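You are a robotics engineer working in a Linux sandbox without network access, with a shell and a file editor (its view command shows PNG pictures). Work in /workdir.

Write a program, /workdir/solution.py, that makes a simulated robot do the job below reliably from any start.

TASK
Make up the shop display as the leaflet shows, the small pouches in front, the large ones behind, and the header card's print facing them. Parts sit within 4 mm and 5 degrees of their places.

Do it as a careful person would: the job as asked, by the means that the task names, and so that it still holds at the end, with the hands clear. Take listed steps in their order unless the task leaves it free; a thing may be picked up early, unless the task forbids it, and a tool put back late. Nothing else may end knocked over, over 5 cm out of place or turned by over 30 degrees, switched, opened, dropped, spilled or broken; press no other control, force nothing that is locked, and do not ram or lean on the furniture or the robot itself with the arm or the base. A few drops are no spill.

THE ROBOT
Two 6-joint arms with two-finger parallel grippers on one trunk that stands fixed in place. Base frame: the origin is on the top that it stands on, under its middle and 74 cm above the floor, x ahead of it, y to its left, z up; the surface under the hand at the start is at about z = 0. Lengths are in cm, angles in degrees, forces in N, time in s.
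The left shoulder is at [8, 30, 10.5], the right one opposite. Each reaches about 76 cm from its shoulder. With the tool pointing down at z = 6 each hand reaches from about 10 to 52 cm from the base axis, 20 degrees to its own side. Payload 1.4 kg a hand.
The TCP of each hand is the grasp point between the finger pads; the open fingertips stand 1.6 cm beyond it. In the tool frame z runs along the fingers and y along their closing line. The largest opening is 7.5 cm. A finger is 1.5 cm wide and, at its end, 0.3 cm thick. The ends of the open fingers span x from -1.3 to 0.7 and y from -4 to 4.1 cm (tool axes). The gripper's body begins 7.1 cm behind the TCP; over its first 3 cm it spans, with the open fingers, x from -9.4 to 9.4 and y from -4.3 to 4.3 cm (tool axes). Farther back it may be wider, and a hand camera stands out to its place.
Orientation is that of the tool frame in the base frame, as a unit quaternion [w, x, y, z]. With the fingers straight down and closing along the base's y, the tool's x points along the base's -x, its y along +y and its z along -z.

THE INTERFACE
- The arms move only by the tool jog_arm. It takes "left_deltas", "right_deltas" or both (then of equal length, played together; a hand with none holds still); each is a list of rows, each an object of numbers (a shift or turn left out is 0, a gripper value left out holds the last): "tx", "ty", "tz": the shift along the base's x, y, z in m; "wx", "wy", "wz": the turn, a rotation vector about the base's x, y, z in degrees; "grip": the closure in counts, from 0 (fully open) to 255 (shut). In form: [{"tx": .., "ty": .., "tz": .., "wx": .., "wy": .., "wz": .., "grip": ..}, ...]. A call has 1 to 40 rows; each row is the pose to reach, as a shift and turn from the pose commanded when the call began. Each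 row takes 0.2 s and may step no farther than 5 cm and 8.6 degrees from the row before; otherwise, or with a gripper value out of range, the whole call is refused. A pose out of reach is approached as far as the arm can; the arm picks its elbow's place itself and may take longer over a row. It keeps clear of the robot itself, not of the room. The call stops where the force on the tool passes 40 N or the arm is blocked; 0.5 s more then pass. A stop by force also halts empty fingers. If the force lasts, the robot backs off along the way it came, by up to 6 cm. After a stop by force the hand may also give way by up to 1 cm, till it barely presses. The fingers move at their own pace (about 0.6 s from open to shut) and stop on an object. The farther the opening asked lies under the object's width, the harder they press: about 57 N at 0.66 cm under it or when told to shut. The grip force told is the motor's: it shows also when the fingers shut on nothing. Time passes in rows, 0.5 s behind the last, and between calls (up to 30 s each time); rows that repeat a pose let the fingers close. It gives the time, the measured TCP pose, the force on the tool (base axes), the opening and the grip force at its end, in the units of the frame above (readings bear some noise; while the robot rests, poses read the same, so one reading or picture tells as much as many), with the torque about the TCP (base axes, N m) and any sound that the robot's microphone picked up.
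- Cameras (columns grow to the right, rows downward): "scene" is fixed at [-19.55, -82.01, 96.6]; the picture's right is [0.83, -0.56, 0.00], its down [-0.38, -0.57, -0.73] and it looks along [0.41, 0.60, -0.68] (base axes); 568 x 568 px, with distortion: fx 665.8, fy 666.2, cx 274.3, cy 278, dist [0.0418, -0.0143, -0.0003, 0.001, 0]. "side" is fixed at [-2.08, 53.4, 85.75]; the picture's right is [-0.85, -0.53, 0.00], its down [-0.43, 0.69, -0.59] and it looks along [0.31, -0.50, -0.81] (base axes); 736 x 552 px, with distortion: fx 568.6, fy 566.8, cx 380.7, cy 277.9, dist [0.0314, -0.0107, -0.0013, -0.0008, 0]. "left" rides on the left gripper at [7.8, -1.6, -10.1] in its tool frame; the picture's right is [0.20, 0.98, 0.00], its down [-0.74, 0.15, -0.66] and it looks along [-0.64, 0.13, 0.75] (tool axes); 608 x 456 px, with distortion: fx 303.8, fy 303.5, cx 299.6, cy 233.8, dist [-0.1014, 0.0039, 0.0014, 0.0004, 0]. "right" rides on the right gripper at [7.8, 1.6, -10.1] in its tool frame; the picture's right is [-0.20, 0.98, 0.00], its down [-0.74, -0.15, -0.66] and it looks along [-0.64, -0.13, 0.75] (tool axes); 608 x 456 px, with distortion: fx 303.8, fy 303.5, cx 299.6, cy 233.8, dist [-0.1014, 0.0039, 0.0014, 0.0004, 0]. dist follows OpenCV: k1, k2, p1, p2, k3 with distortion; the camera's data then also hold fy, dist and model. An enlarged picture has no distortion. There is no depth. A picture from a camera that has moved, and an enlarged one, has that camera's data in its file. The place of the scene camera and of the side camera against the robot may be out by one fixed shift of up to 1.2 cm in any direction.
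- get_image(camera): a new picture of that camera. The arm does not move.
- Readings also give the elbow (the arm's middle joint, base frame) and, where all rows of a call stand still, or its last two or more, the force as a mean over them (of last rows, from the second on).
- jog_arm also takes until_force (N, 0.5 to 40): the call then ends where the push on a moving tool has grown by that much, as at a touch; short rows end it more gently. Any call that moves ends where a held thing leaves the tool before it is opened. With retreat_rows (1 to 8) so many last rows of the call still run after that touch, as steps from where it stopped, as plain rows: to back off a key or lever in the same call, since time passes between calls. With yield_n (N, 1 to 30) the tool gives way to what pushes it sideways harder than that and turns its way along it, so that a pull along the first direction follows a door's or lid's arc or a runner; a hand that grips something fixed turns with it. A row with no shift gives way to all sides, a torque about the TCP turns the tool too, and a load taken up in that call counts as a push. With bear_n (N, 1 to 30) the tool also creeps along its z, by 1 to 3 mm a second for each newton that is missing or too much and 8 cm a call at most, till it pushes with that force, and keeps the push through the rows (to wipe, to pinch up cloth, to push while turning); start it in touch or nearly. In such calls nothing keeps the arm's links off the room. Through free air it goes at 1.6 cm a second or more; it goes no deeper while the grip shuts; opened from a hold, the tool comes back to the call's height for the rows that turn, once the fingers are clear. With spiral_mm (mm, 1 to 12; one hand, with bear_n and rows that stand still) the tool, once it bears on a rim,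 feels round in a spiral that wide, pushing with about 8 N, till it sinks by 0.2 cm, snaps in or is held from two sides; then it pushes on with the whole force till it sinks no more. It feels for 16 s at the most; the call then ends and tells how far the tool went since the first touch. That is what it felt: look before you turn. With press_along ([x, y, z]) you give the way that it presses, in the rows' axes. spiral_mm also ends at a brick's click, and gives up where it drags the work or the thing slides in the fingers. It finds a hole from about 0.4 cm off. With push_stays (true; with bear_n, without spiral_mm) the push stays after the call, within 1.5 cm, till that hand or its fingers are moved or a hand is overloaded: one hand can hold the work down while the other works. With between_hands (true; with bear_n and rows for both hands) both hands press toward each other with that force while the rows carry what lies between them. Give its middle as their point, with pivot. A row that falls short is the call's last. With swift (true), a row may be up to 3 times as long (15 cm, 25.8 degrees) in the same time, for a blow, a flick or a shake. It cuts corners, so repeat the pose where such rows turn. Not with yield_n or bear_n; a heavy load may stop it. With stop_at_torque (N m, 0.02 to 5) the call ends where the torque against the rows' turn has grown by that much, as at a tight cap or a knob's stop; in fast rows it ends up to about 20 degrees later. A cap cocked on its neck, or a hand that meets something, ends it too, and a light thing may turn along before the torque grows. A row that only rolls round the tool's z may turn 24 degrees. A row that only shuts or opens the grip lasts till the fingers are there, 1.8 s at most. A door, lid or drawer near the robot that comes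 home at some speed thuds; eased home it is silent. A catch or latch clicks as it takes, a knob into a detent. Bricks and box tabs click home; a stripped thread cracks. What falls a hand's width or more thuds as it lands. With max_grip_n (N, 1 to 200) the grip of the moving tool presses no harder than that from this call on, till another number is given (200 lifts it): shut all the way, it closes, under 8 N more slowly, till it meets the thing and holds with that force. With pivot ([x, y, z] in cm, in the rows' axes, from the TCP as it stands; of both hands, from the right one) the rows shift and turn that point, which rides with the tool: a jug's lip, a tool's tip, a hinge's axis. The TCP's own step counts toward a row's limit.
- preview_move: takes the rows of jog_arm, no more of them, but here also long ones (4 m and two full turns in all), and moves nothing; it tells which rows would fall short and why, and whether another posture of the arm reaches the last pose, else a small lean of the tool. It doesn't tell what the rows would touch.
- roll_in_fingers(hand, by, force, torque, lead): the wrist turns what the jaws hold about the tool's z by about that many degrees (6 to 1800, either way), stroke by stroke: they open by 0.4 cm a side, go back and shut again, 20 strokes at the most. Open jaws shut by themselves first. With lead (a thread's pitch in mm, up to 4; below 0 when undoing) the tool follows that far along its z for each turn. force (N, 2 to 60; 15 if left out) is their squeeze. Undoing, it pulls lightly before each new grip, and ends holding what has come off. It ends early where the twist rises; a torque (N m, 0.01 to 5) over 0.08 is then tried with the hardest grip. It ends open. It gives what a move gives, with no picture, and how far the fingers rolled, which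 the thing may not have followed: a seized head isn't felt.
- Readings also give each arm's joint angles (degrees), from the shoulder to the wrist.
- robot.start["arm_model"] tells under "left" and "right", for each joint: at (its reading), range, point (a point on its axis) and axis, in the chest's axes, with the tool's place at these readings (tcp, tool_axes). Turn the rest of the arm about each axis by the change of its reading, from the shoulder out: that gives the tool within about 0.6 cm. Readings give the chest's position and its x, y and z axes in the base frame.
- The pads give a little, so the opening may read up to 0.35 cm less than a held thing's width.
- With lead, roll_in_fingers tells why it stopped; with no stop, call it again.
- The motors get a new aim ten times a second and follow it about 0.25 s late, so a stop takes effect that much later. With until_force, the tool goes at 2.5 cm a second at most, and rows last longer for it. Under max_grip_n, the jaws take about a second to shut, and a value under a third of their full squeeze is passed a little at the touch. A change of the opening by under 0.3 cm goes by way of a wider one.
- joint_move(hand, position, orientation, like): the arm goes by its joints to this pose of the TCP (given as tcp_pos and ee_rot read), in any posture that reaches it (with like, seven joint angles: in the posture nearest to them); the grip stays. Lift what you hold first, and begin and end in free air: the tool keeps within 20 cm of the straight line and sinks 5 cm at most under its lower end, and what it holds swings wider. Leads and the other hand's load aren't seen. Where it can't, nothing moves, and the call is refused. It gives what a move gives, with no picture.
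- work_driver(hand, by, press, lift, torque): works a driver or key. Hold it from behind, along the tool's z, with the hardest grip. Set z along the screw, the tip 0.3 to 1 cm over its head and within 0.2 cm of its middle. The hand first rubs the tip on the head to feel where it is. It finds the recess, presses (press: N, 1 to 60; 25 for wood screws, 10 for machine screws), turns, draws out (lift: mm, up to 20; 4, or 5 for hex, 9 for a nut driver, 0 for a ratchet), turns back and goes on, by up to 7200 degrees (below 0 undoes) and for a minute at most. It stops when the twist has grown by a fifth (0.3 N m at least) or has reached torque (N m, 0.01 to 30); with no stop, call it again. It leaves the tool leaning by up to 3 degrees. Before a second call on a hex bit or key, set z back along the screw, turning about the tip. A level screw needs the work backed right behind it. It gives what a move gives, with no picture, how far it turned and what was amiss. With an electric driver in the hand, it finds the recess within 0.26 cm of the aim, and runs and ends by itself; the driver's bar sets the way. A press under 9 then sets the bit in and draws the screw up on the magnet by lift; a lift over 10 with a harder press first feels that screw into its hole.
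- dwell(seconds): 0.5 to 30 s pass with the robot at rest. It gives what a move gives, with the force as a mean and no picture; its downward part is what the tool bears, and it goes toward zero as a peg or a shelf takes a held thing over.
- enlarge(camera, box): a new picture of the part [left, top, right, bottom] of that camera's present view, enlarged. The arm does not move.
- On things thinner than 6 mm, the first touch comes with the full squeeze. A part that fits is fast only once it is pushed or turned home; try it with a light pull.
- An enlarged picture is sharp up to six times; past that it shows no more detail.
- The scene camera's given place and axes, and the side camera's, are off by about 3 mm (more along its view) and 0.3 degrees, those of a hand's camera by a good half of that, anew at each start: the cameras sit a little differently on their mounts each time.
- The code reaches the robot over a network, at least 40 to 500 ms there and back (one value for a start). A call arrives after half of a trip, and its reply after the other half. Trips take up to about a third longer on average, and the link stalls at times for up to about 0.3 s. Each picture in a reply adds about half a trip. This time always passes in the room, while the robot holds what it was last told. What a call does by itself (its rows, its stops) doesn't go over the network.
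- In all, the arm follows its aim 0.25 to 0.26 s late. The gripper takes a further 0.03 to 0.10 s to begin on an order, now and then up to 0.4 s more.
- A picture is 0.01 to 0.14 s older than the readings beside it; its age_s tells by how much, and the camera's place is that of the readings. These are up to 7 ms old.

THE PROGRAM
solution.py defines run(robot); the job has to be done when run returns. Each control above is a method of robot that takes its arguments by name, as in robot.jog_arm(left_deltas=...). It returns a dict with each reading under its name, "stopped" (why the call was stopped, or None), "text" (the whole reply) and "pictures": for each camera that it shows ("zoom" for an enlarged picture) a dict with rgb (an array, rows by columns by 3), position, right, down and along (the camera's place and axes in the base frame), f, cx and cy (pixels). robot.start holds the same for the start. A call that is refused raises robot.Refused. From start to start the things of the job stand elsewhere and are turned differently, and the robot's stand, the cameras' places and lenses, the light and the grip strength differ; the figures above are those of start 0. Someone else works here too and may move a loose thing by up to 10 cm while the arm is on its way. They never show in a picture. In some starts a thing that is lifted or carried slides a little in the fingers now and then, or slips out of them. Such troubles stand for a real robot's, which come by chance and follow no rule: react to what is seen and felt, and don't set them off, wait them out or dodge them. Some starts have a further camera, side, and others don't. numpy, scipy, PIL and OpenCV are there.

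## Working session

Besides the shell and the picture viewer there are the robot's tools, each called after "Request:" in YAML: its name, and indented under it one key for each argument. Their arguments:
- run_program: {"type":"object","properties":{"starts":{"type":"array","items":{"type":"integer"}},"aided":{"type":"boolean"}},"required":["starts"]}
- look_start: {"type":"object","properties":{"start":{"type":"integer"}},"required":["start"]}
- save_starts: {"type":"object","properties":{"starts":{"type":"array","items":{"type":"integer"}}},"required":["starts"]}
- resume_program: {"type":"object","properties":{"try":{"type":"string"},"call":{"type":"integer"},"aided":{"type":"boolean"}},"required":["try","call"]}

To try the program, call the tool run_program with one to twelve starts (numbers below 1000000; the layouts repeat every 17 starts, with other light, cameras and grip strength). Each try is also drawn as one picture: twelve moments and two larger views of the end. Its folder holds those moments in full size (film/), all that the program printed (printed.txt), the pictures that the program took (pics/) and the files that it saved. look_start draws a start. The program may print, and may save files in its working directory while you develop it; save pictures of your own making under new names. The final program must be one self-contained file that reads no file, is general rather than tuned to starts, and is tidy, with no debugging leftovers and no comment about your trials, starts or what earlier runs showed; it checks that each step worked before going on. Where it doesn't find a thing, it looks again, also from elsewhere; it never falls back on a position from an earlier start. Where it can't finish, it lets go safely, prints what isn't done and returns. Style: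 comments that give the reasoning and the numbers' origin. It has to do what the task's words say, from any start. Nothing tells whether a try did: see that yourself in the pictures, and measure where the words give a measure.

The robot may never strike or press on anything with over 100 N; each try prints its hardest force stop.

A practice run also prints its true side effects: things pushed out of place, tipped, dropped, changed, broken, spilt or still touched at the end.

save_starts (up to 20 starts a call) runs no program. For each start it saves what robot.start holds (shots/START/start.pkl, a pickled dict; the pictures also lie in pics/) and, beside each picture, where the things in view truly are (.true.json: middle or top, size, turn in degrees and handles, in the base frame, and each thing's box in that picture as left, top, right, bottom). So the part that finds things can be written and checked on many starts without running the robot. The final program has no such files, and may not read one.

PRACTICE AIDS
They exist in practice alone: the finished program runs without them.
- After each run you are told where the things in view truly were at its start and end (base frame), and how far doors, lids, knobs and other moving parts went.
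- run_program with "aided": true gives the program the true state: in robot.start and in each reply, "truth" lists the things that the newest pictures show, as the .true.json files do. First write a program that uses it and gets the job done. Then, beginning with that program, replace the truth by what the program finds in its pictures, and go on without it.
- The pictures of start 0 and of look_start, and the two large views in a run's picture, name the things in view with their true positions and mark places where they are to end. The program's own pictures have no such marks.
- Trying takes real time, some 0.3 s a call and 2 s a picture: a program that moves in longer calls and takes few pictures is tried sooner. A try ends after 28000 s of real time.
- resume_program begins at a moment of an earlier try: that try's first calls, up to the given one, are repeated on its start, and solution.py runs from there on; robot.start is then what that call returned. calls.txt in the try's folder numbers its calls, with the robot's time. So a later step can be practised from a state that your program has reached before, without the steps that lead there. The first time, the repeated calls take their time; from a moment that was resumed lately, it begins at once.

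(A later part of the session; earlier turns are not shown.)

```bash
cd /workdir && cat src/g_bench.py src/h_survey.py
```

```text
# ------------------------------------------------------------------------- what is where

class Thing:
    """A solid, placed in the frame of what carries it: tray, rack, an arm, or None for the table.
    goal is its place in the tray, origin the carrier and place that it was last taken from, and
    setbacks lists the hands and tool poses that didn't work."""

    def __init__(self, name, solid, goal=None, carrier=None, local=None):
        self.name, self.solid, self.goal, self.carrier, self.local = name, solid, goal, carrier, local
        self.round, self.origin, self.dropped = isinstance(solid, Round), None, False
        self.failures, self.settings, self.setbacks, self.last_seen = 0, 0, [], np.full(3, np.inf)

    @property
    def held(self):
        return isinstance(self.carrier, Arm)

    @property
    def placed(self):
        return isinstance(self.carrier, Thing) and self.carrier.solid is TRAY

    @property
    def known(self):
        return self.local is not None and (not isinstance(self.carrier, Thing) or self.carrier.known)

    @property
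    def pose(self):
        return self.local if self.carrier is None else self.carrier.pose @ self.local

    @property
    def standing(self):
        """The pose to grip it in: the fingers set a card upright as they shut."""
        return self.pose if self.round else self.pose @ inv(self.local) @ upright(self.local)

    def put(self, T, carrier=None):
        self.carrier, self.local = carrier, T if carrier is None else inv(carrier.pose) @ T

    def lose(self):
        """It isn't where it should be. A pouch is then searched for everywhere; a card is taken to be
        where it came from, unless it is seen to have dropped into its slot."""
        self.last_seen, self.dropped = self.pose[:3, 3] * (1, 1, 0), True
        self.carrier, self.local = (None, None) if self.round else self.origin

    def points(self, T=None):
        """A lattice over its bounding box."""
        lattice = list(itertools.product(*np.linspace(self.solid.low, self.solid.high, 3).T))
        return apply(self.pose if T is None else T, lattice)


def models(things):
    return [(thing.solid, thing.pose) for thing in things if thing.known]


def in_sight(view, points, others):
    """Which of the points the camera has in its picture, with none of the others before them."""
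    return view.shows(points)[1] & in_front(others, view.eye, points)


def behind(eye, points, centres, radii):
    """Which of the points are hidden from the eye by spheres; there may be a stack of sets of those."""
    along = (centres - eye) @ unit(points - eye).T
    return ((norm(centres - eye)[..., None] ** 2 - along ** 2 < radii[:, None] ** 2) & (along < norm(points - eye))).any(-2)


RIM = np.array([(x, y, TRAY_HEIGHT) for x in np.linspace(-13, 13, 5) for y in np.linspace(-10, 10, 5) if abs(x) > 12 or abs(y) > 9])
TRAY_BOXES = [((-TRAY_X, -TRAY_Y, 0), (TRAY_X, TRAY_Y, FLOOR)), ((-TRAY_X, -TRAY_Y, 0), (TRAY_X, WALL - TRAY_Y, TRAY_HEIGHT)),
              ((-TRAY_X, SLOT_Y - 0.5, 0), (TRAY_X, TRAY_Y, TRAY_HEIGHT)),
              ((-TRAY_X, -TRAY_Y, 0), (WALL - TRAY_X, TRAY_Y, TRAY_HEIGHT)), ((TRAY_X - WALL, -TRAY_Y, 0), (TRAY_X, TRAY_Y, TRAY_HEIGHT))]
RACK_BOXES = [((-7.4, -10.2, 0), (7.4, 10.2, RACK_FLOOR))] + [((x, -10, 0), (x + 2.1, 10, RACK_FLOOR + RACK_DEPTH)) for x in (-6.8, 4.7)]
# The leaflet stands with its foot near the back wall; the side wall is over 54 cm to its left.
WALL_BOXES = [((LEAFLET_FOOT + 1, -150, 0), (60, 150, 150)), ((-150, 54, 0), (60, 100, 150))]
TALLEST = {"pouch": 11.0, "card": 17.5}


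class Bench:
    """The things and the arms: where they are, and the moves and looks that keep that known."""

    def __init__(self, robot):
        self.robot, self.arms = robot, [Arm(robot, hand) for hand in ARM_BASE]
        self.lenses = {name: View(picture) for name, picture in robot.start["pictures"].items() if name not in ARM_BASE}
        self.tray, self.rack, self.leaflet = Thing("tray", TRAY), Thing("rack", RACK), Thing("leaflet", LEAFLET)
        goals = [shift(x, ROW_Y[1], FLOOR) @ turn(2, np.pi / 2) for x in CROSS_X] + [shift(0, y, FLOOR) for y in (*GUIDE_Y, SLOT_Y)]
        names = [f"short divider {n}" for n in (1, 2, 3)] + [f"long divider {n}" for n in (2, 1)] + ["header card"]
        self.cards = [Thing(name, solid, goal, self.rack, T) for name, goal, (solid, T) in zip(names, goals, RACKED)]
        self.pouches = [Thing(f"{size} {word} pouch", make_pouch(height, colour), shift(x, y, FLOOR))
                        for size, height, y in zip(("small", "medium", "large"), POUCH_HEIGHTS, ROW_Y)
                        for (colour, word), x in zip(COLOURS.items(), COLUMN_X)]
        self.header, self.things = self.cards[-1], [self.tray, self.rack, self.leaflet] + self.cards + self.pouches

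    def other(self, arm):
        return self.arms[arm is self.arms[0]]

    def group(self, carrier):
        return [thing for thing in self.things if thing is carrier or thing.carrier is carrier]

    def but(self, things):
        return models(thing for thing in self.things if thing not in things)

    # Keeping clear

    def spheres(self, arm, opening=None):
        load = [(*apply(thing.local, row[:3]), row[3]) for thing in self.group(arm) for row in spheres_in(thing.solid)]
        return spheres_of(arm.hand, arm.opening if opening is None else opening, load)

    def body(self, arm, q=None):
        """Centres and radii of the arm's spheres."""
        spheres = self.spheres(arm)
        return place_spheres(links(arm.base, arm.q if q is None else q), spheres), spheres[:, 4]

    def obstacles(self, arm, leave_out=(), postures=None, floor=0.0):
        """All that the arm could meet; the other arm as it stands, or in the given postures."""
        other, boxes = self.other(arm), []
        rods = MAST + [(other.base[:3, 3] * (1, 1, 0), other.base[:3, 3], 5.0)]
        for q in [other.q] if postures is None else postures:
            # The robot keeps its arms 2.5 cm apart of itself.
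            rods += [(centre, centre, radius + 2.5 + arm.shyness) for centre, radius in zip(*self.body(other, q)) if radius > 0.8]
        for thing in self.things:
            if not thing.known or thing in leave_out or thing.carrier is arm:
                continue
            if thing.round:
                rods.append((*apply(thing.pose, [UP, UP * (thing.solid.high[2] - POUCH_RADIUS)]), POUCH_RADIUS))
            elif thing in (self.tray, self.rack):
                boxes += [(thing.pose, *box) for box in (TRAY_BOXES if thing is self.tray else RACK_BOXES)]
            elif thing is self.leaflet:
                boxes.append((thing.pose @ turn(1, LEAFLET_LEAN), (-0.8, -LEAFLET_HALF - 0.5, 0), (1, LEAFLET_HALF + 0.5, LEAFLET_LENGTH + 0.5)))
                boxes.append((thing.pose, (7, -LEAFLET_HALF, 0), (LEAFLET_FOOT, LEAFLET_HALF, 10)))
                boxes += [(thing.pose, *box) for box in WALL_BOXES]
            else:
                boxes.append((thing.pose, thing.solid.low, thing.solid.high))
        # Behind the arms' feet nothing is in any picture.
        boxes.append((np.eye(4), (-60, -150, 0), (-25, 150, 150)))
        return Obstacles(boxes, rods, floor)

    def floor(self):
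        """How high the hands must stay for the sake of things not found yet."""
        return max([TALLEST["pouch" if thing.round else "card"] for thing in self.cards + self.pouches if not thing.known] + [0])

    def planner(self, arm, floor=0.0, **choices):
        return Planner(arm, self.spheres(arm), self.obstacles(arm, floor=max(floor, self.floor()), **choices))

    def travel(self, arm, goals, margin=2.0, floor=0.0):
        """Go to the first of the goal angles to which there is a way."""
        planner = self.planner(arm, floor)
        for q, share in itertools.product(goals[:3], (1, 0.55)):
            corners = planner.way(arm.q, q, margin * share)
            if corners:
                arm.lead = np.zeros(6)
                return arm.follow(corners)
        raise NoWay(f"no clear way for the {arm.hand} arm")

    def park(self, arm, points, weights=1.0, postures=()):
        """Raise the arm to where it hides least of the points from the fixed cameras, and is clear
        of the other arm in these postures too."""
        q = np.array([(arm.side * swing, *rest, 0, 0) for swing in range(-30, 76, 13)
                      for rest in ((-35, 35, 20), (-55, 30, 30), (-35, 0, 50), (-15, 0, 30))]) * DEG
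        q = q[arm.room(q) > 0]
        clearance = self.planner(arm, TALLEST["card"], postures=[self.other(arm).q, *postures]).clearance(q)
        centres, radii = self.body(arm, q)
        cost = 2 * np.maximum(5 - clearance, 0) + 0.01 * norm(q - arm.q)
        for lens in self.lenses.values():
            cost += (behind(lens.eye, points, centres, radii + 1.5) * weights).mean(1)
        self.travel(arm, q[cost.argsort()], 3.0)

    # Looking

    def cover(self, view, own=None):
        for arm in self.arms:
            spheres = spheres_of(arm.hand, arm.opening)
            spheres = spheres[spheres[:, 0] <= 2] if arm is own else spheres
            view.cover_spheres(place_spheres(links(arm.base, arm.q), spheres), spheres[:, 4] + (0.4 if arm.sightings else 1.2))
        for a, b, radius in MAST + [(arm.base[:3, 3] * (1, 1, 0), arm.base[:3, 3] + (1, 0, 6), 4.5) for arm in self.arms]:
            view.cover_spheres(np.linspace(a, b, 20), [radius] * 20)
        return view

    def look(self, arm):
        return self.cover(arm.look(), arm)

    def fixed_views(self, points=None):
        """New pictures of the fixed cameras; given points, enlargements from those that have them."""
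        views = []
        for name, lens in self.lenses.items():
            if points is None:
                picture = self.robot.get_image(camera=name)["pictures"][name]
            elif lens.shows(points)[1].mean() > 0.6:
                pixels = lens.project(points)[0]
                box = np.clip([pixels.min(0) - 8, pixels.max(0) + 8], 0, (lens.width, lens.height))
                picture = self.robot.enlarge(camera=name, box=box.ravel().astype(int).tolist())["pictures"]["zoom"]
            else:
                continue
            views.append(self.cover(View(picture, lens.T)))
            views[-1].lens = lens
        return views

    def register(self, view, covariance):
        """Put a picture's camera where the tray in it says that it is; the fit tells whether to trust that."""
        group = self.group(self.tray)
        fit = Fit([view], models(group), self.but(group), view.eye, covariance)
        view.T = inv(fit.M) @ view.T
        return fit

    def register_near(self, view):
        """The same for a camera that is out by only some millimetres at the tray."""
        R = np.eye(6)
        R[:3, 3:] = np.cross(np.eye(3), view.eye - self.tray.pose[:3, 3]).T
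        return self.register(view, R @ spread(0.5, 0.6) @ R.T)

    def follow_up(self, views, thing, covariance):
        """Fit a thing that stands on the table, with all in it, near where it was last seen; True if it
        is there. A jolt tips the header over in the rack, up to 5 degrees either way, so that is fitted apart."""
        def fitted(things, leeway, search=True):
            return Fit(views, models(things), self.but(things), things[0].pose[:3, 3], leeway, search)

        def leaning(degrees):
            self.header.local = upright(self.header.local) @ turn(0, degrees * DEG)
            fit = fitted([self.header], spread((0.3, 0.05, 0.05), (1.8, 0.1, 0.2), self.header.pose))
            return fit.share, fit.M @ self.header.pose

        group, before, search = self.group(thing), (thing.local, self.header.local), True
        thing.put(flatten(thing.pose))
        if thing is self.rack is self.header.carrier:
            thing.put(fitted(group[:-1], covariance).M @ thing.pose)
            self.header.put(max(map(leaning, (-4.5, 0, 4.5)), key=lambda result: result[0])[1], thing)
            search = False
        fit = fitted(group, covariance, search)
        thing.put(fit.M @ thing.pose)
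        if not fit.firm:
            thing.local, self.header.local = before
        return fit.firm

    def inspect(self, thing, views, doubt=1):
        """Measure how a thing stands in the tray; False if it plainly doesn't."""
        T, others = thing.pose, self.but([thing])
        if thing.round:
            T = self.tray.pose @ shift(*thing.local[:2, 3], FLOOR)
            leeways = ((0.25, 0.25, 0.03), (0.2, 0.2, 0)), (0.7, (8, 8, 0))
        else:
            leeways = ((0.12, 0.04, 0.05), (1.0, 0.1, 0.05)), ((0.2, 0.2, 0.8), (2, 2, 0.5))
        seated, loose = (Fit(views, [(thing.solid, T)], others, T[:3, 3], spread(*leeway, T) * doubt ** 2) for leeway in leeways)
        fit = loose if loose.share > seated.share + 0.15 else seated
        if fit.good:
            thing.put(fit.M @ T, self.tray)
        return fit.good or doubt == 1 and (fit.expected <= 40 or fit.share >= 0.4)

    def viewpoints(self, arm, points, leave_out, reach=(22, 36), merit=None, postures=()):
        """Angles, in free air, from which the hand's camera sees the points, best first. The other arm
        is to be in the postures meanwhile, and in the last of them for the picture."""
        postures = [self.other(arm).q, *postures]
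        q = np.vstack([arm.q, arm.looking_at(points.mean(0), *np.add(reach, max(self.floor() - TALLEST["pouch"], 0)))])
        q = q[self.planner(arm, TALLEST["pouch"], postures=postures).clearance(q) > (3 if arm.sightings else 5)][:120]
        others, scores = self.but(leave_out), []
        blockers = place_spheres(links(self.other(arm).base, postures[-1]), ARM_SPHERES), ARM_SPHERES[:, 4] + 1
        for angles in q:
            view = arm.preview(angles)
            seen = in_sight(view, points, others) & ~behind(view.eye, points, *blockers)
            scores.append(seen.mean() ** 2 * (merit(angles, view) if merit else 1) / (1 + 0.05 * norm(angles - arm.q)))
        return q[np.argsort(scores)[::-1]]
# ----------------------------------------------------------------------- finding it all

TABLE_PLACES = {"tray": grid((12, 56), (-24, 42), 2), "rack": grid((10, 72), (-20, 66), 2),
                "leaflet": grid((36, 76), (-24, 50), 1.5), "pouch": grid((0, 68), (-52, 36), 1.2)}
WORK_AREA = grid((10, 60), (-40, 60), 5) + 3 * UP
# A pouch in clear view of one camera gains 60 to 125.
SEEN_POUCH = 35


class Surveyor(Bench):
    """Finds the things in the fixed cameras' pictures, and with the hands' where those don't do."""

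    def get_ready(self):
        """The leaflet and the walls behind it limit where the arms may go. Till it is found, they only go
        straight up, as a hand may start right beside things, and then back toward the robot."""
        self.locate_leaflet(self.fixed_views())
        for arm in self.arms:
            arm.follow(arm.column(arm.pose, max(26 - arm.pose[2, 3], 0)), 2.0)
        for swing in (45, 20, 0):
            if not self.leaflet.known:
                for arm in self.arms:
                    self.travel(arm, [np.array([-arm.side * swing, -55, 30, 30, 0, 0]) * DEG])
                self.locate_leaflet(self.fixed_views())
        if not self.leaflet.known:
            raise Surprise("the leaflet can't be found")

    def survey(self):
        """Find everything that isn't in a hand."""
        if not self.tray.known:
            self.get_ready()
        # What the hands see from where they are tells why a thing wasn't found there.
        near = [] if any(thing.held for thing in self.things) else [self.look(arm) for arm in self.arms if arm.calibrated]
        views = self.overview()
        self.locate_leaflet(views)
        self.locate_tray(views)
        self.locate_rack(views + near)
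        self.locate_pouches(views + near)
        # What contradicts the models now is the room's or the light's doing, and no news later.
        self.news(views)
        for arm in self.arms:
            if not arm.calibrated:
                self.calibrate(arm)
        self.complete(views + near)
        self.locate_dropped()

    def news(self, views):
        """Raster cells that contradict the models and haven't done so before."""
        count = 0
        for view, odd in zip(views, Survey(views).contradictions(self.but(()))):
            count += (odd & ~view.lens.clutter).sum()
            view.lens.clutter |= cv2.dilate(odd.astype(np.uint8), np.ones((3, 3))) > 0
        return count

    def glance(self):
        """Has anything been moved? A pouch that has, by 4 cm, gives 20 to 400 cells."""
        if self.news(self.fixed_views()) > 18:
            raise Surprise("something has been moved")

    def overview(self, points=WORK_AREA, before=()):
        """Fixed pictures with the arms out of the way, most of all of what was hidden before."""
        weights = 0.15 ** sum(view.shows(points)[1] for view in before)
        for arm in self.arms:
            self.park(arm, points, weights)
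        return self.fixed_views()

    def locate_leaflet(self, views):
        """In plain view it gains 100 to 450; other patterns gain up to 90, but their edges don't fit."""
        gain, T = find_leaflet(views, TABLE_PLACES["leaflet"])
        fitted, fit = best_fitting(views, [T], [(LEAFLET, np.eye(4))], [], spread((0.8, 0.8, 0.6), (0.4, 0.4, 1.5)))
        if gain > (50 if fit.good else 140):
            self.leaflet.put(fitted if fit.good else T)

    def locate_tray(self, views):
        """The tray fixes the frame of all else: the cameras are put where it shows them to be."""
        group, before = self.group(self.tray), [self.tray.pose] if self.arms[0].calibrated else []
        contents = [(TRAY, np.eye(4))] + [(thing.solid, thing.local) for thing in group[1:]]
        for _ in range(3):
            survey, others = Survey(views), self.but(group)
            T, _ = find_tray(survey, survey.layer(others), TABLE_PLACES["tray"], contents, others, before)
            zooms = self.fixed_views(self.tray.points(T)) or views
            # Once its front is known for sure, that is the side which faces the same way as before.
            ways = [way for way in (T, T @ turn(2, np.pi)) if all(way[:3, 1] @ old[:3, 1] >= 0 for old in before)]
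            T, fit = best_fitting(zooms, ways, contents, others, spread(0.7, (0.4, 0.4, 1.5)))
            if fit.firm and fit.expected > 300:
                break
            views += self.overview(before=views)
        if not fit.firm:
            raise Surprise("the tray can't be found")
        self.tray.put(T)
        for zoom in zooms:
            if self.register(zoom, spread(1.0, 0.3)).firm:
                zoom.lens.T = zoom.T
        for view in views:
            view.T = view.lens.T

    def locate_rack(self, views):
        group, survey, before = self.group(self.rack), Survey(views), [self.rack.pose] if self.rack.known else []
        contents = [(RACK, np.eye(4))] + [(card.solid, card.local) for card in group[1:]]
        others = self.but(group)
        T, fit = find_rack(survey, survey.layer(others), TABLE_PLACES["rack"], contents, others, before)
        if fit.firm:
            return self.rack.put(T)
        close_ups = [view for view in views if view.lens is None] + self.fixed_views(self.rack.points(T))
        for T in before + [T]:
            self.rack.put(T)
            if any(self.follow_up([view], self.rack, ROUGH) for view in close_ups):
                return self.rack.put(flatten(self.rack.pose))
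        # An empty rack is hard to make out, and too low to be in the way.
        self.rack.local = None if group[1:] else before[0]

    def over_tray(self, points, margin=0.0):
        return (np.abs(apply(inv(self.tray.pose), points)[..., :2]) - margin < (TRAY_X, TRAY_Y)).all(-1)

    def locate_pouches(self, views):
        """Those that aren't known to be in the tray. One that shows too little is put down as not found."""
        loose, survey = [pouch for pouch in self.pouches if pouch.carrier is None], Survey(views)
        # The leaflet's drawings have the pouches' colours, so the ground under it is left out.
        local = apply(inv(self.leaflet.pose), TABLE_PLACES["pouch"])
        places = TABLE_PLACES["pouch"][(local[:, 0] < 0) | (np.abs(local[:, 1]) > LEAFLET_HALF)]
        places = places + np.outer(self.over_tray(places), FLOOR * UP)
        found = find_pouches(survey, survey.layer(self.but(loose)), places, [pouch.solid for pouch in loose])
        for pouch, (gain, place) in zip(loose, found):
            pouch.last_seen = pouch.pose[:3, 3] if pouch.known else pouch.last_seen
            pouch.local = shift(*place) if gain > SEEN_POUCH else None
        for pouch, (gain, place) in zip(loose, found):
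            if pouch.failures > 1 or any(thing.dropped for thing in self.things):
                self.locate_fallen(pouch, survey, place, max(1.15 * gain, SEEN_POUCH))

    def locate_fallen(self, pouch, survey, near, least):
        """After a drop, that pouch or one that it hit may lie on the table or across the dividers, or
        lean out of a cell; its middle is then 1 to 2 cm above the tray's rim."""
        others, places, results = self.but([pouch]), around(near * (1, 1, 0), 9, 1.5), []
        backdrop, raised = survey.layer(others), self.over_tray(places, 2)
        for tilt in (90, 60, 35)[:3 if raised.any() else 1]:
            lying = turn(1, tilt * DEG) @ shift(z=-pouch.solid.high[2] / 2)
            spots = places[raised] + (TRAY_HEIGHT + POUCH_RADIUS * tilt / 90) * UP
            spots = spots if tilt < 90 else np.vstack([spots, places[~self.over_tray(places)] + POUCH_RADIUS * UP])
            gain, T = survey.best_poses(skin_of([(pouch.solid, lying)], 1.3), spots, yaws(0, 360, 15), backdrop, 3, 1.5)[0]
            results.append((gain, T @ lying))
        gain, T = max(results, key=lambda result: result[0])
        if gain > least:
            views = [view for view in survey.views if view.lens is None] + self.fixed_views(pouch.points(T))
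            fit = Fit(views, [(pouch.solid, T)], others, pouch.points(T).mean(0), spread(0.7, (10, 10, 0), T))
            pouch.local = fit.M @ T if fit.good else T

    def locate_dropped(self):
        """What slips out over the tray may well come to stand in it."""
        for thing in self.cards + self.pouches:
            if thing.round:
                likely = thing.carrier is None and thing.known and slant(thing.pose) < DEG and self.over_tray(thing.pose[:3, 3])
            else:
                likely = thing.dropped and thing.carrier is self.rack
            if likely:
                before = thing.carrier, thing.local
                thing.put(thing.pose if thing.round else self.tray.pose @ thing.goal, self.tray)
                if not self.inspect(thing, self.fixed_views(thing.points()), 2):
                    thing.carrier, thing.local = before

    def complete(self, views):
        """Look with the hands for what is still missing, where the pictures so far showed least."""
        def near(places, reach):
            return np.exp(-norm(points[:, None] - places).min(1) / reach)

        points = grid((4, 68), (-48, 64), 4) + 3 * UP
        points = points[self.obstacles(self.arms[0], postures=[]).distance(points) > 1]
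        tried = np.ones(len(points))
        for _ in range(6):
            missing = [pouch.last_seen for pouch in self.pouches if not pouch.known]
            # The rack is to the left of the tray. A pouch is near where it was, or among the others.
            if not self.rack.known:
                locate, likely = self.locate_rack, near([self.tray.pose[:3, 3] + (5, 30, 0)], 25)
            elif missing:
                found = [thing.pose[:3, 3] for thing in [self.tray] + self.pouches if thing.known]
                locate, likely = self.locate_pouches, 10 * near(missing, 8) + near(found, 8)
            else:
                return
            need = tried * likely * 0.3 ** sum(in_sight(view, points, self.but(())) for view in views)
            patches = norm(points[:, None] - points) < 11
            patch = patches[(patches @ need).argmax()]
            tried[patch] *= 0.3
            arm = self.arms[int(points[patch, 1].mean() < 0)]
            self.travel(arm, self.viewpoints(arm, points[patch], (), (28, 42)), 3, TALLEST["pouch"])
            views.append(self.look(arm))
            locate(views)

    def calibrate(self, arm):
        """Learn the arm's errors from looks at the tray, each from where the model is least sure."""
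        def gain(q, view):
            J = arm.sensitivity(q - arm.errors[:6])
            return np.linalg.slogdet(np.eye(6) + np.linalg.solve(2 * arm.REST, J @ arm.doubt @ J.T))[1]

        arm.sightings, front, count = [], 0, 0
        arm.calibrate()
        for _ in range(14):
            goals = self.viewpoints(arm, apply(self.tray.pose, RIM), [self.tray], merit=gain)
            self.travel(arm, goals[norm(goals - arm.q) > 20 * DEG], 3 if arm.sightings else 4.5, TALLEST["pouch"])
            view = self.look(arm)
            J = arm.sensitivity(arm.reading)
            # A search over many degrees may end on the edge next to the right one; the next starts from there.
            for scale in (2.5, 1.0, 0.4):
                if self.register(view, scale * J @ arm.doubt @ J.T + 4 * arm.REST).firm:
                    break
            fit = self.register(view, 9 * arm.REST)
            if fit.firm:
                # The first sighting needs a wide search and may be a degree out, so it is dropped later.
                arm.sightings, count = arm.sightings[count == 3:] + [(arm.reading, view.T, fit.information)], count + 1
                arm.calibrate()
                # From this near, the slot and the labels tell front from back beyond doubt.
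                back = Fit([view], [(TRAY, self.tray.pose @ turn(2, np.pi))], self.but([self.tray]), view.eye, arm.REST, False)
                front += fit.share - back.share
            if len(arm.sightings) == 7:
                if front < 0:
                    self.tray.put(self.tray.pose @ turn(2, np.pi))
                self.park(arm, WORK_AREA)
                self.glance()
                arm.calibrated = True
                return
        raise Surprise(f"the {arm.hand} hand's camera doesn't find the tray")
```

```bash
cd /workdir && cat src/i_choose.py src/k_job.py
```

```text
# ------------------------------------------------------------- choosing grips and hands

# grip: the tool in the thing's frame. before, after: the thing's bearing (yaw, lean) where it is
# taken and where it is left; after is None if it has to change hands first. place: a spot on the
# table, or None for its goal.
Plan = namedtuple("Plan", "cost arm grip before after place")
DEPTH = TRAY_HEIGHT - FLOOR
# Costs: an easy grip has under 1, one at the edge of what an arm can do about 10.
HANDOVER, LAST_RESORT = 15, 60


@cache
def grips_of(thing):
    """Ways to hold it, and what speaks against each: a long lever and a slanting tool."""
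    top = thing.solid.high[2]
    if thing.round:
        # The pads then lie on the band, where the pouch is a plain cylinder.
        rows = [(0, top - 2.0, 0, tilt) for tilt in (*range(-74, -9, 8), *range(0, 73, 8))]
    elif thing.solid is HEADER:
        rows = itertools.product((-11.2, -10, -8.5, -7, -5, -2.5, 0, 2.5, 5, 7, 8.5, 10, 11.2),
                                 (5, 7, 9, 10, 11.1, 12.2, 13.5, 15), (0, 180), range(-100, 101, 10))
    else:
        # Between the slots, and 1.9 cm deep: that is 4 mm short of the rack's pegs.
        rows = itertools.product((-9.5, -3.2, 3.2, 9.5) if thing.solid is LONG else (-6.2, -0.8, 0, 0.8, 6.2),
                                 [top - 0.3], (0, 180), range(-24, 49, 8))
    x, z, yaw, tilt = np.array(list(rows), float).T
    grips = shifts(np.c_[x, 0 * x, z]) @ pointing(yaw * DEG, tilt * DEG)
    costs = (tilt / (70 if thing.solid is HEADER else 25)) ** 2 + (x / 9) ** 2
    if thing.round:
        # Tilted back, the fingers hide the pouch from the camera; that is only for one that has fallen over.
        costs += 5 * (tilt < -10)
    else:
        # The card has to stay a centimetre before the gripper's body and the camera's bracket.
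        local = np.array([apply(inv(grip), spheres_in(thing.solid)[:, :3]) for grip in grips])
        x, z = local[..., 0], local[..., 2]
        costs[((z < -5.2) & (x > -11) & (x < 2) | (z < -8.2) & (x > -11) & (x < 11.5)).any(1)] = np.inf
    return grips[np.isfinite(costs)], costs[np.isfinite(costs)]


def bearings(thing, taking):
    """A pouch may face any way and a divider either way. Cards may lean a little, which helps
    the wrist and gets the gripper's body past the header."""
    if thing.round:
        return np.array([(yaw, 0) for yaw in range(0, 360, 15)]) * DEG
    return np.array(list(itertools.product((0,) if taking or thing.solid is HEADER else (0, 180), (0, -3, 3, -9, 9)))) * DEG


def depth_at(thing, taking):
    """How deep it sits where it is taken or left."""
    return RACK_DEPTH if taking and not thing.placed else DEPTH


def posed(thing, T, taking, bearing, height):
    """The thing at T, turned to its bearing and raised. A slot has 1 mm of play, so a card can
    lean the more, the less of it is in; it is left standing upright."""
    most = 0.1 / max(depth_at(thing, taking) - height, 0.5) * (1 if taking else np.clip(height - 0.5, 0, 1))
    return shift(z=height) @ T @ turn(2, bearing[..., 0]) @ turn(0, np.clip(bearing[..., 1], -most, most))


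def backing(arm, thing, tools):
    """The tool poses from which the open hand comes to these, and to which it goes back. They
    tilt outward where wrist or elbow can't do otherwise."""
    if thing.solid is HEADER or thing.held and thing.carrier is not arm:
        backed = tools @ shift(z=-8)
    else:
        # Over a pouch the fingertips are then higher than any other pouch.
        height = np.maximum(13.3 - tools[..., 2, 3], 4.8) if thing.round else np.full(tools.shape[:-2], 5.5)
        backed = shifts(height[..., None] * UP) @ tools
    flat = backed.reshape(-1, 4, 4)
    step = Rotation.from_rotvec(5 * DEG * np.cross(unit((flat[:, :3, 3] - arm.base[:3, 3]) * (1, 1, 0)), UP)).as_matrix()
    for _ in range(5):
        q = arm.angles(flat)
        short = ~((q[:, 3] < arm.limits[3, 1] - 5 * DEG) & (q[:, 2] > -42 * DEG))
        flat[short, :3, :3] = step[short] @ flat[short, :3, :3]
    return flat.reshape(backed.shape)


def gape(thing, taking):
    """The fingers' opening round it: wide for finding it, narrow among others in the tray."""
    wide, narrow = (6.8, 5.8) if thing.round else (6.4, 2.6) if thing.solid is HEADER else (2.2, 1.5)
    return wide if taking and not thing.placed else narrow


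def passing(grips, other_grips):
    """The cost of a change of hands on a card, for each pair of grips. The hands need room, as seen from the
    card's face, and the arms can hardly turn them against each other by over 130 degrees."""
    # The hand's outline as discs (x, z, radius): fingers, body, motor, camera; it also backs off by 8 cm.
    x, z, radius = np.array([(0, 0.9, 0.8), (-0.8, -1.2, 1.6), (-2.2, -4.2, 3.0), (-7.3, -7.9, 2.7), (-7.3, -15.9, 2.7),
                             (-2, -8, 2.8), *[(-4.4, z, 3.1) for z in (-12, -18, -24.6)], (4, -11.4, 1),
                             *[(8.5, z, 1.9) for z in (-11.2, -15.2, -19.2)]]).T
    first, second = ((1, 0, 1j, 0) @ tools @ np.stack([x, 0 * x, z, 1 + 0 * x]) for tools in (grips, other_grips))
    apart = np.array([(np.abs(second[..., None] - discs) - radius[:, None] - radius).min((1, 2)) for discs in first])
    facing = np.maximum(-grips[:, :3, 2] @ other_grips[:, :3, 2].T - 0.35, 0)
    return np.where(apart > 3.3, HANDOVER + 0.3 * np.maximum(7 - apart, 0) + 30 * facing ** 2, np.inf)


class Chooser(Surveyor):
    """Works out which hand takes a thing, and how, so that it can also set it down."""

    def source(self, thing, plan, height=0.0):
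        return posed(thing, thing.standing, True, plan.before, height)

    def target(self, thing, plan, height=0.0):
        return posed(thing, self.tray.pose @ thing.goal if plan.place is None else plan.place, False, plan.after, height)

    def rate(self, arm, thing, T, grips, taking):
        """For each grip on the thing at T, its least cost from near obstacles and joint limits,
        and the bearing that gives it. Poses within some 30 degrees of one that failed cost more."""
        choices, depth = bearings(thing, taking), depth_at(thing, taking)
        low, middle, high = (posed(thing, T, taking, choices, height)[:, None] @ grips for height in (0, depth / 2, depth + 1))
        q = arm.angles(np.stack([low, middle, high, backing(arm, thing, low)]))
        room, costs = arm.room(q).min(0), np.full(low.shape[:2], np.inf)
        within = room > (1.2 if taking else 2.5) * DEG
        if within.any():
            planner = Planner(arm, spheres_of(arm.hand, gape(thing, taking)), self.obstacles(arm, [thing], postures=[]))
            clearance = np.min([planner.clearance(part[within]) for part in (q[0], q[2], q[3], (q[0] + q[3]) / 2)], 0)
            costs[within] = (np.where(clearance > 0.1, 1.5 * np.maximum(1.5 - clearance, 0) ** 2, np.inf)
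                             + np.maximum(1.5 - room[within] / (8 * DEG), 0) ** 2 + np.maximum(4 - room[within] / DEG, 0))
        costs += (choices[:, 1, None] / (9 * DEG)) ** 2
        for hand, tool in thing.setbacks:
            costs += 2 * (hand == arm.hand) * np.exp(-(((low - tool) * (1.3, 1.3, 1.3, 0.17)) ** 2).sum((-2, -1)))
        return costs.min(0), choices[costs.argmin(0)]

    def takings(self, arm, thing, T):
        """Grips, their costs and the bearings for taking it from T."""
        grips, costs = grips_of(thing)
        cost, before = self.rate(arm, thing, T, grips, True)
        return grips, costs + cost, before

    def best_plan(self, arm, thing, takings, place=None):
        grips, costs, before = takings
        cost, after = self.rate(arm, thing, self.tray.pose @ thing.goal if place is None else place, grips, False)
        best = (costs + cost).argmin()
        return Plan(costs[best] + cost[best], arm, grips[best], before[best], after[best], place)

    def plan(self, thing):
        """The best plan to bring it to its goal. A pouch may be set down on the way, for the other
        hand or for another grip, and a card may change hands in the air."""
        if thing.held:
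            takings = {thing.carrier: (inv(thing.local)[None], np.zeros(1), np.zeros((1, 2)))}
        else:
            takings = {arm: self.takings(arm, thing, thing.standing) for arm in self.arms}
        plans = [self.best_plan(arm, thing, takings[arm]) for arm in takings]
        if not thing.round and min(plan.cost for plan in plans) > HANDOVER:
            prospects = self.prospects(thing)
            for arm, (grips, costs, before) in takings.items():
                costs = costs + (passing(grips, grips_of(thing)[0]) + prospects[self.other(arm)]).min(1, initial=LAST_RESORT)
                plans.append(Plan(costs.min(), arm, grips[costs.argmin()], before[costs.argmin()], None, None))
        elif thing.round and min(plan.cost for plan in plans) > 3.5:
            first = min(takings, key=lambda arm: takings[arm][1].min())
            for place in self.free_spots(thing, first):
                there = self.best_plan(first, thing, takings[first], place)
                if np.isfinite(there.cost):
                    onward = min(self.best_plan(arm, thing, self.takings(arm, thing, place)).cost for arm in self.arms)
                    plans.append(there._replace(cost=there.cost + min(onward, 20) + 1.5))
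        plan = min(plans, key=lambda plan: plan.cost)
        if not np.isfinite(plan.cost):
            raise Trouble(f"no hand can bring the {thing.name} to its place")
        return plan

    def free_spots(self, thing, arm):
        """Spots in good reach of both arms, between things that are known to stand on the table."""
        feet = [other.pose[:2, 3] for other in self.things if other.known] + [base[:2, 3] for base in ARM_BASE.values()]
        hull, spots = ConvexHull(feet).equations, grid((10, 50), (-36, 36), 2)
        spots = spots[(spots[:, :2] @ hull[:, :2].T + hull[:, 2] < 0).all(1) & (norm(spots - thing.pose[:3, 3]) > 5)]
        room = self.obstacles(arm, [thing], postures=[]).distance(spots + 4.5 * UP)
        reach = np.max([np.abs(norm(spots[:, :2] - base[:2, 3]) - 36) for base in ARM_BASE.values()], 0)
        costs, chosen = np.where(room > 4.2, reach, np.inf), []
        while len(chosen) < 10 and np.isfinite(costs.min()):
            chosen.append(spots[costs.argmin()])
            costs[norm(spots - chosen[-1]) < 5] = np.inf
        return shifts(np.reshape(chosen, (-1, 3)))

    def prospects(self, card):
        """For each arm and grip, the cost of getting the card to its goal, with changes of hands if need be."""
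        grips, costs = grips_of(card)
        prospects = {arm: costs + self.rate(arm, card, self.tray.pose @ card.goal, grips, False)[0] for arm in self.arms}
        changes = passing(grips, grips)
        for arm in self.arms * 2:
            prospects[arm] = np.minimum(prospects[arm], costs + (changes + prospects[self.other(arm)]).min(1))
        return prospects

    def meeting(self, card):
        """A pose in the air, and a grip with good prospects, for the other hand to take over a card."""
        giver, taker, grips = card.carrier, self.other(card.carrier), grips_of(card)[0]
        worth = np.minimum(self.prospects(card)[taker], LAST_RESORT) + passing(inv(card.local)[None], grips)[0]
        alone = self.planner(giver, TALLEST["pouch"], postures=[])
        for slack in (2, 4, 6, 8, 10, 12, 20, 40, 80):
            some = RNG.permutation(np.flatnonzero(worth < worth.min() + slack))[:40]
            # Random postures of the giver that hold the card over the table, between the arms.
            q = RNG.uniform((-80, -60, -40, -78, -70, -108), (80, 60, 75, 78, 70, 108), (50000, 6)) * DEG
            poses = forward(giver.base, q) @ card.local
            middles = poses[:, :3, 3] + poses[:, :3, 2] * card.solid.high[2] / 2
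            poses = poses[((middles > (18, -20, 20)) & (middles < (52, 25, 45))).all(1)]
            gives = giver.angles(np.stack([poses @ inv(card.local) @ shift(z=z) for z in (0, -8)], 1))
            usable = giver.room(gives).min(1) > 8 * DEG
            usable[usable] = (alone.clearance(gives[usable]) > (3, 1)).all(1)
            poses, gives = poses[usable], gives[usable]
            takes = taker.angles(np.stack([poses[:, None] @ grips[some] @ shift(z=z) for z in (0, -8)], 2))
            room = np.minimum(taker.room(takes).min(2), giver.room(gives).min(1)[:, None])
            costs = np.where(room > 8 * DEG, worth[some] + 15 * DEG / np.abs(room) + slant(poses)[:, None], np.inf)
            for i, j in zip(*np.unravel_index(costs.argsort(None)[:min(np.isfinite(costs).sum(), 300)], costs.shape)):
                planner = Planner(taker, spheres_of(taker.hand, gape(card, True)), self.obstacles(taker, [card], gives[i], TALLEST["pouch"]))
                if planner.clearance(takes[i, j]).min() > 1:
                    return gives[i, 0], takes[i, j], grips[some[j]]
        raise Trouble(f"the hands can't pass on the {card.name}")
# --------------------------------------------------------------------------------- the job

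def offset(thing):
    """How far its middle is from its place in the tray, or infinity if it leans by over 3.5 degrees."""
    if not thing.placed or slant(thing.local) > 3.5 * DEG:
        return np.inf
    middle = UP * thing.solid.high[2] / 2
    return norm(apply(thing.local, middle) - apply(thing.goal, middle))


def misplaced(thing, grace=0.0):
    """The pictures are good to 0.6 mm, so a good part of the 4 mm is kept in hand; less each time that a
    pouch has been set down. A card that is home in its slot can't be out by more than 3.6 mm."""
    return offset(thing) > min(0.37, 0.2 + 0.03 * thing.settings + grace if thing.round else 1)


class Worker(Handler):
    """Goes through the leaflet's steps, and gets over what goes wrong on the way."""

    def __init__(self, robot):
        super().__init__(robot)
        # The divider next to the header goes first, while the header still leans away from it.
        self.order = [self.cards[i] for i in (4, 3, 0, 1, 2)] + self.pouches + [self.header]
        self.doubtful = True

    def persist(self, step, thing=None, tries=8):
        """Do a step; after any trouble get clear, look things over if need be, and try again."""
        for attempt in range(tries):
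            try:
                if attempt:
                    self.get_clear()
                if self.doubtful:
                    self.survey()
                    self.doubtful = False
                return step()
            except FAULTS as trouble:
                print(f"{trouble}; trying again" if attempt < tries - 1 else trouble)
                self.doubtful |= isinstance(trouble, Surprise) or attempt % 3 == 2
                if thing:
                    thing.failures += 1
        raise GiveUp

    def get_clear(self):
        for thing in self.order:
            if thing.held and not in_fingers(thing, thing.carrier.opening):
                thing.lose()
                self.doubtful = True
        for arm in self.arms:
            arm.relax()
            if not self.group(arm) and arm.opening < 1.2:
                arm.grip(1.5)
        for arm in self.arms:
            self.lift(arm)

    def place(self, thing):
        def step():
            for _ in range(6):
                if not misplaced(thing):
                    return
                if not thing.known:
                    raise Surprise(f"the {thing.name} can't be found")
                self.move(thing)
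            raise Trouble(f"the {thing.name} doesn't get to its place")

        self.persist(step, thing)

    def check(self):
        """Measure all that is in the tray, from both hands and the fixed cameras."""
        points, views = np.vstack([thing.points() for thing in self.group(self.tray)]), []
        for arm in self.arms:
            self.park(self.other(arm), points)
            self.travel(arm, self.viewpoints(arm, points, self.group(self.tray), (24, 34), lambda _, view: 0.1 - view.T[2, 2]),
                        floor=TALLEST["pouch"])
            views.append(self.look(arm))
        self.park(self.arms[1], points)
        self.glance()
        views = [view for view in views + self.fixed_views(points) if self.register_near(view).firm]
        if not views:
            raise Surprise("the tray isn't where it was")
        for thing in self.group(self.tray)[1:]:
            self.confirm(thing, views)

    def work(self):
        # The header would be in the way of putting a pouch right, so there is a check before it too.
        for steps in (self.order[:-1], self.order):
            for _ in range(3):
                due = [thing for thing in steps if misplaced(thing, 0.05)]
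                if not due:
                    break
                for thing in due:
                    self.place(thing)
                self.persist(self.check, tries=3)

    def let_go_safely(self):
        """What is still in a hand goes back where it came from, or else straight down."""
        for thing, step in itertools.product(self.order, (self.put_back, self.put_back, self.put_down)):
            with suppress(*FAULTS):
                if thing.held:
                    self.get_clear()
            with suppress(*FAULTS):
                if thing.held:
                    step(thing)
        for step in (self.lift, lambda arm: self.park(arm, WORK_AREA)):
            for arm in self.arms:
                with suppress(*FAULTS):
                    step(arm)


def run(robot):
    worker = Worker(robot)
    with suppress(GiveUp, *FAULTS):
        worker.work()
    undone = [thing.name for thing in worker.order if offset(thing) > 0.4]
    if undone:
        worker.let_go_safely()
        print("Not done:", ", ".join(undone))
    else:
        print("The display is made up.")
```

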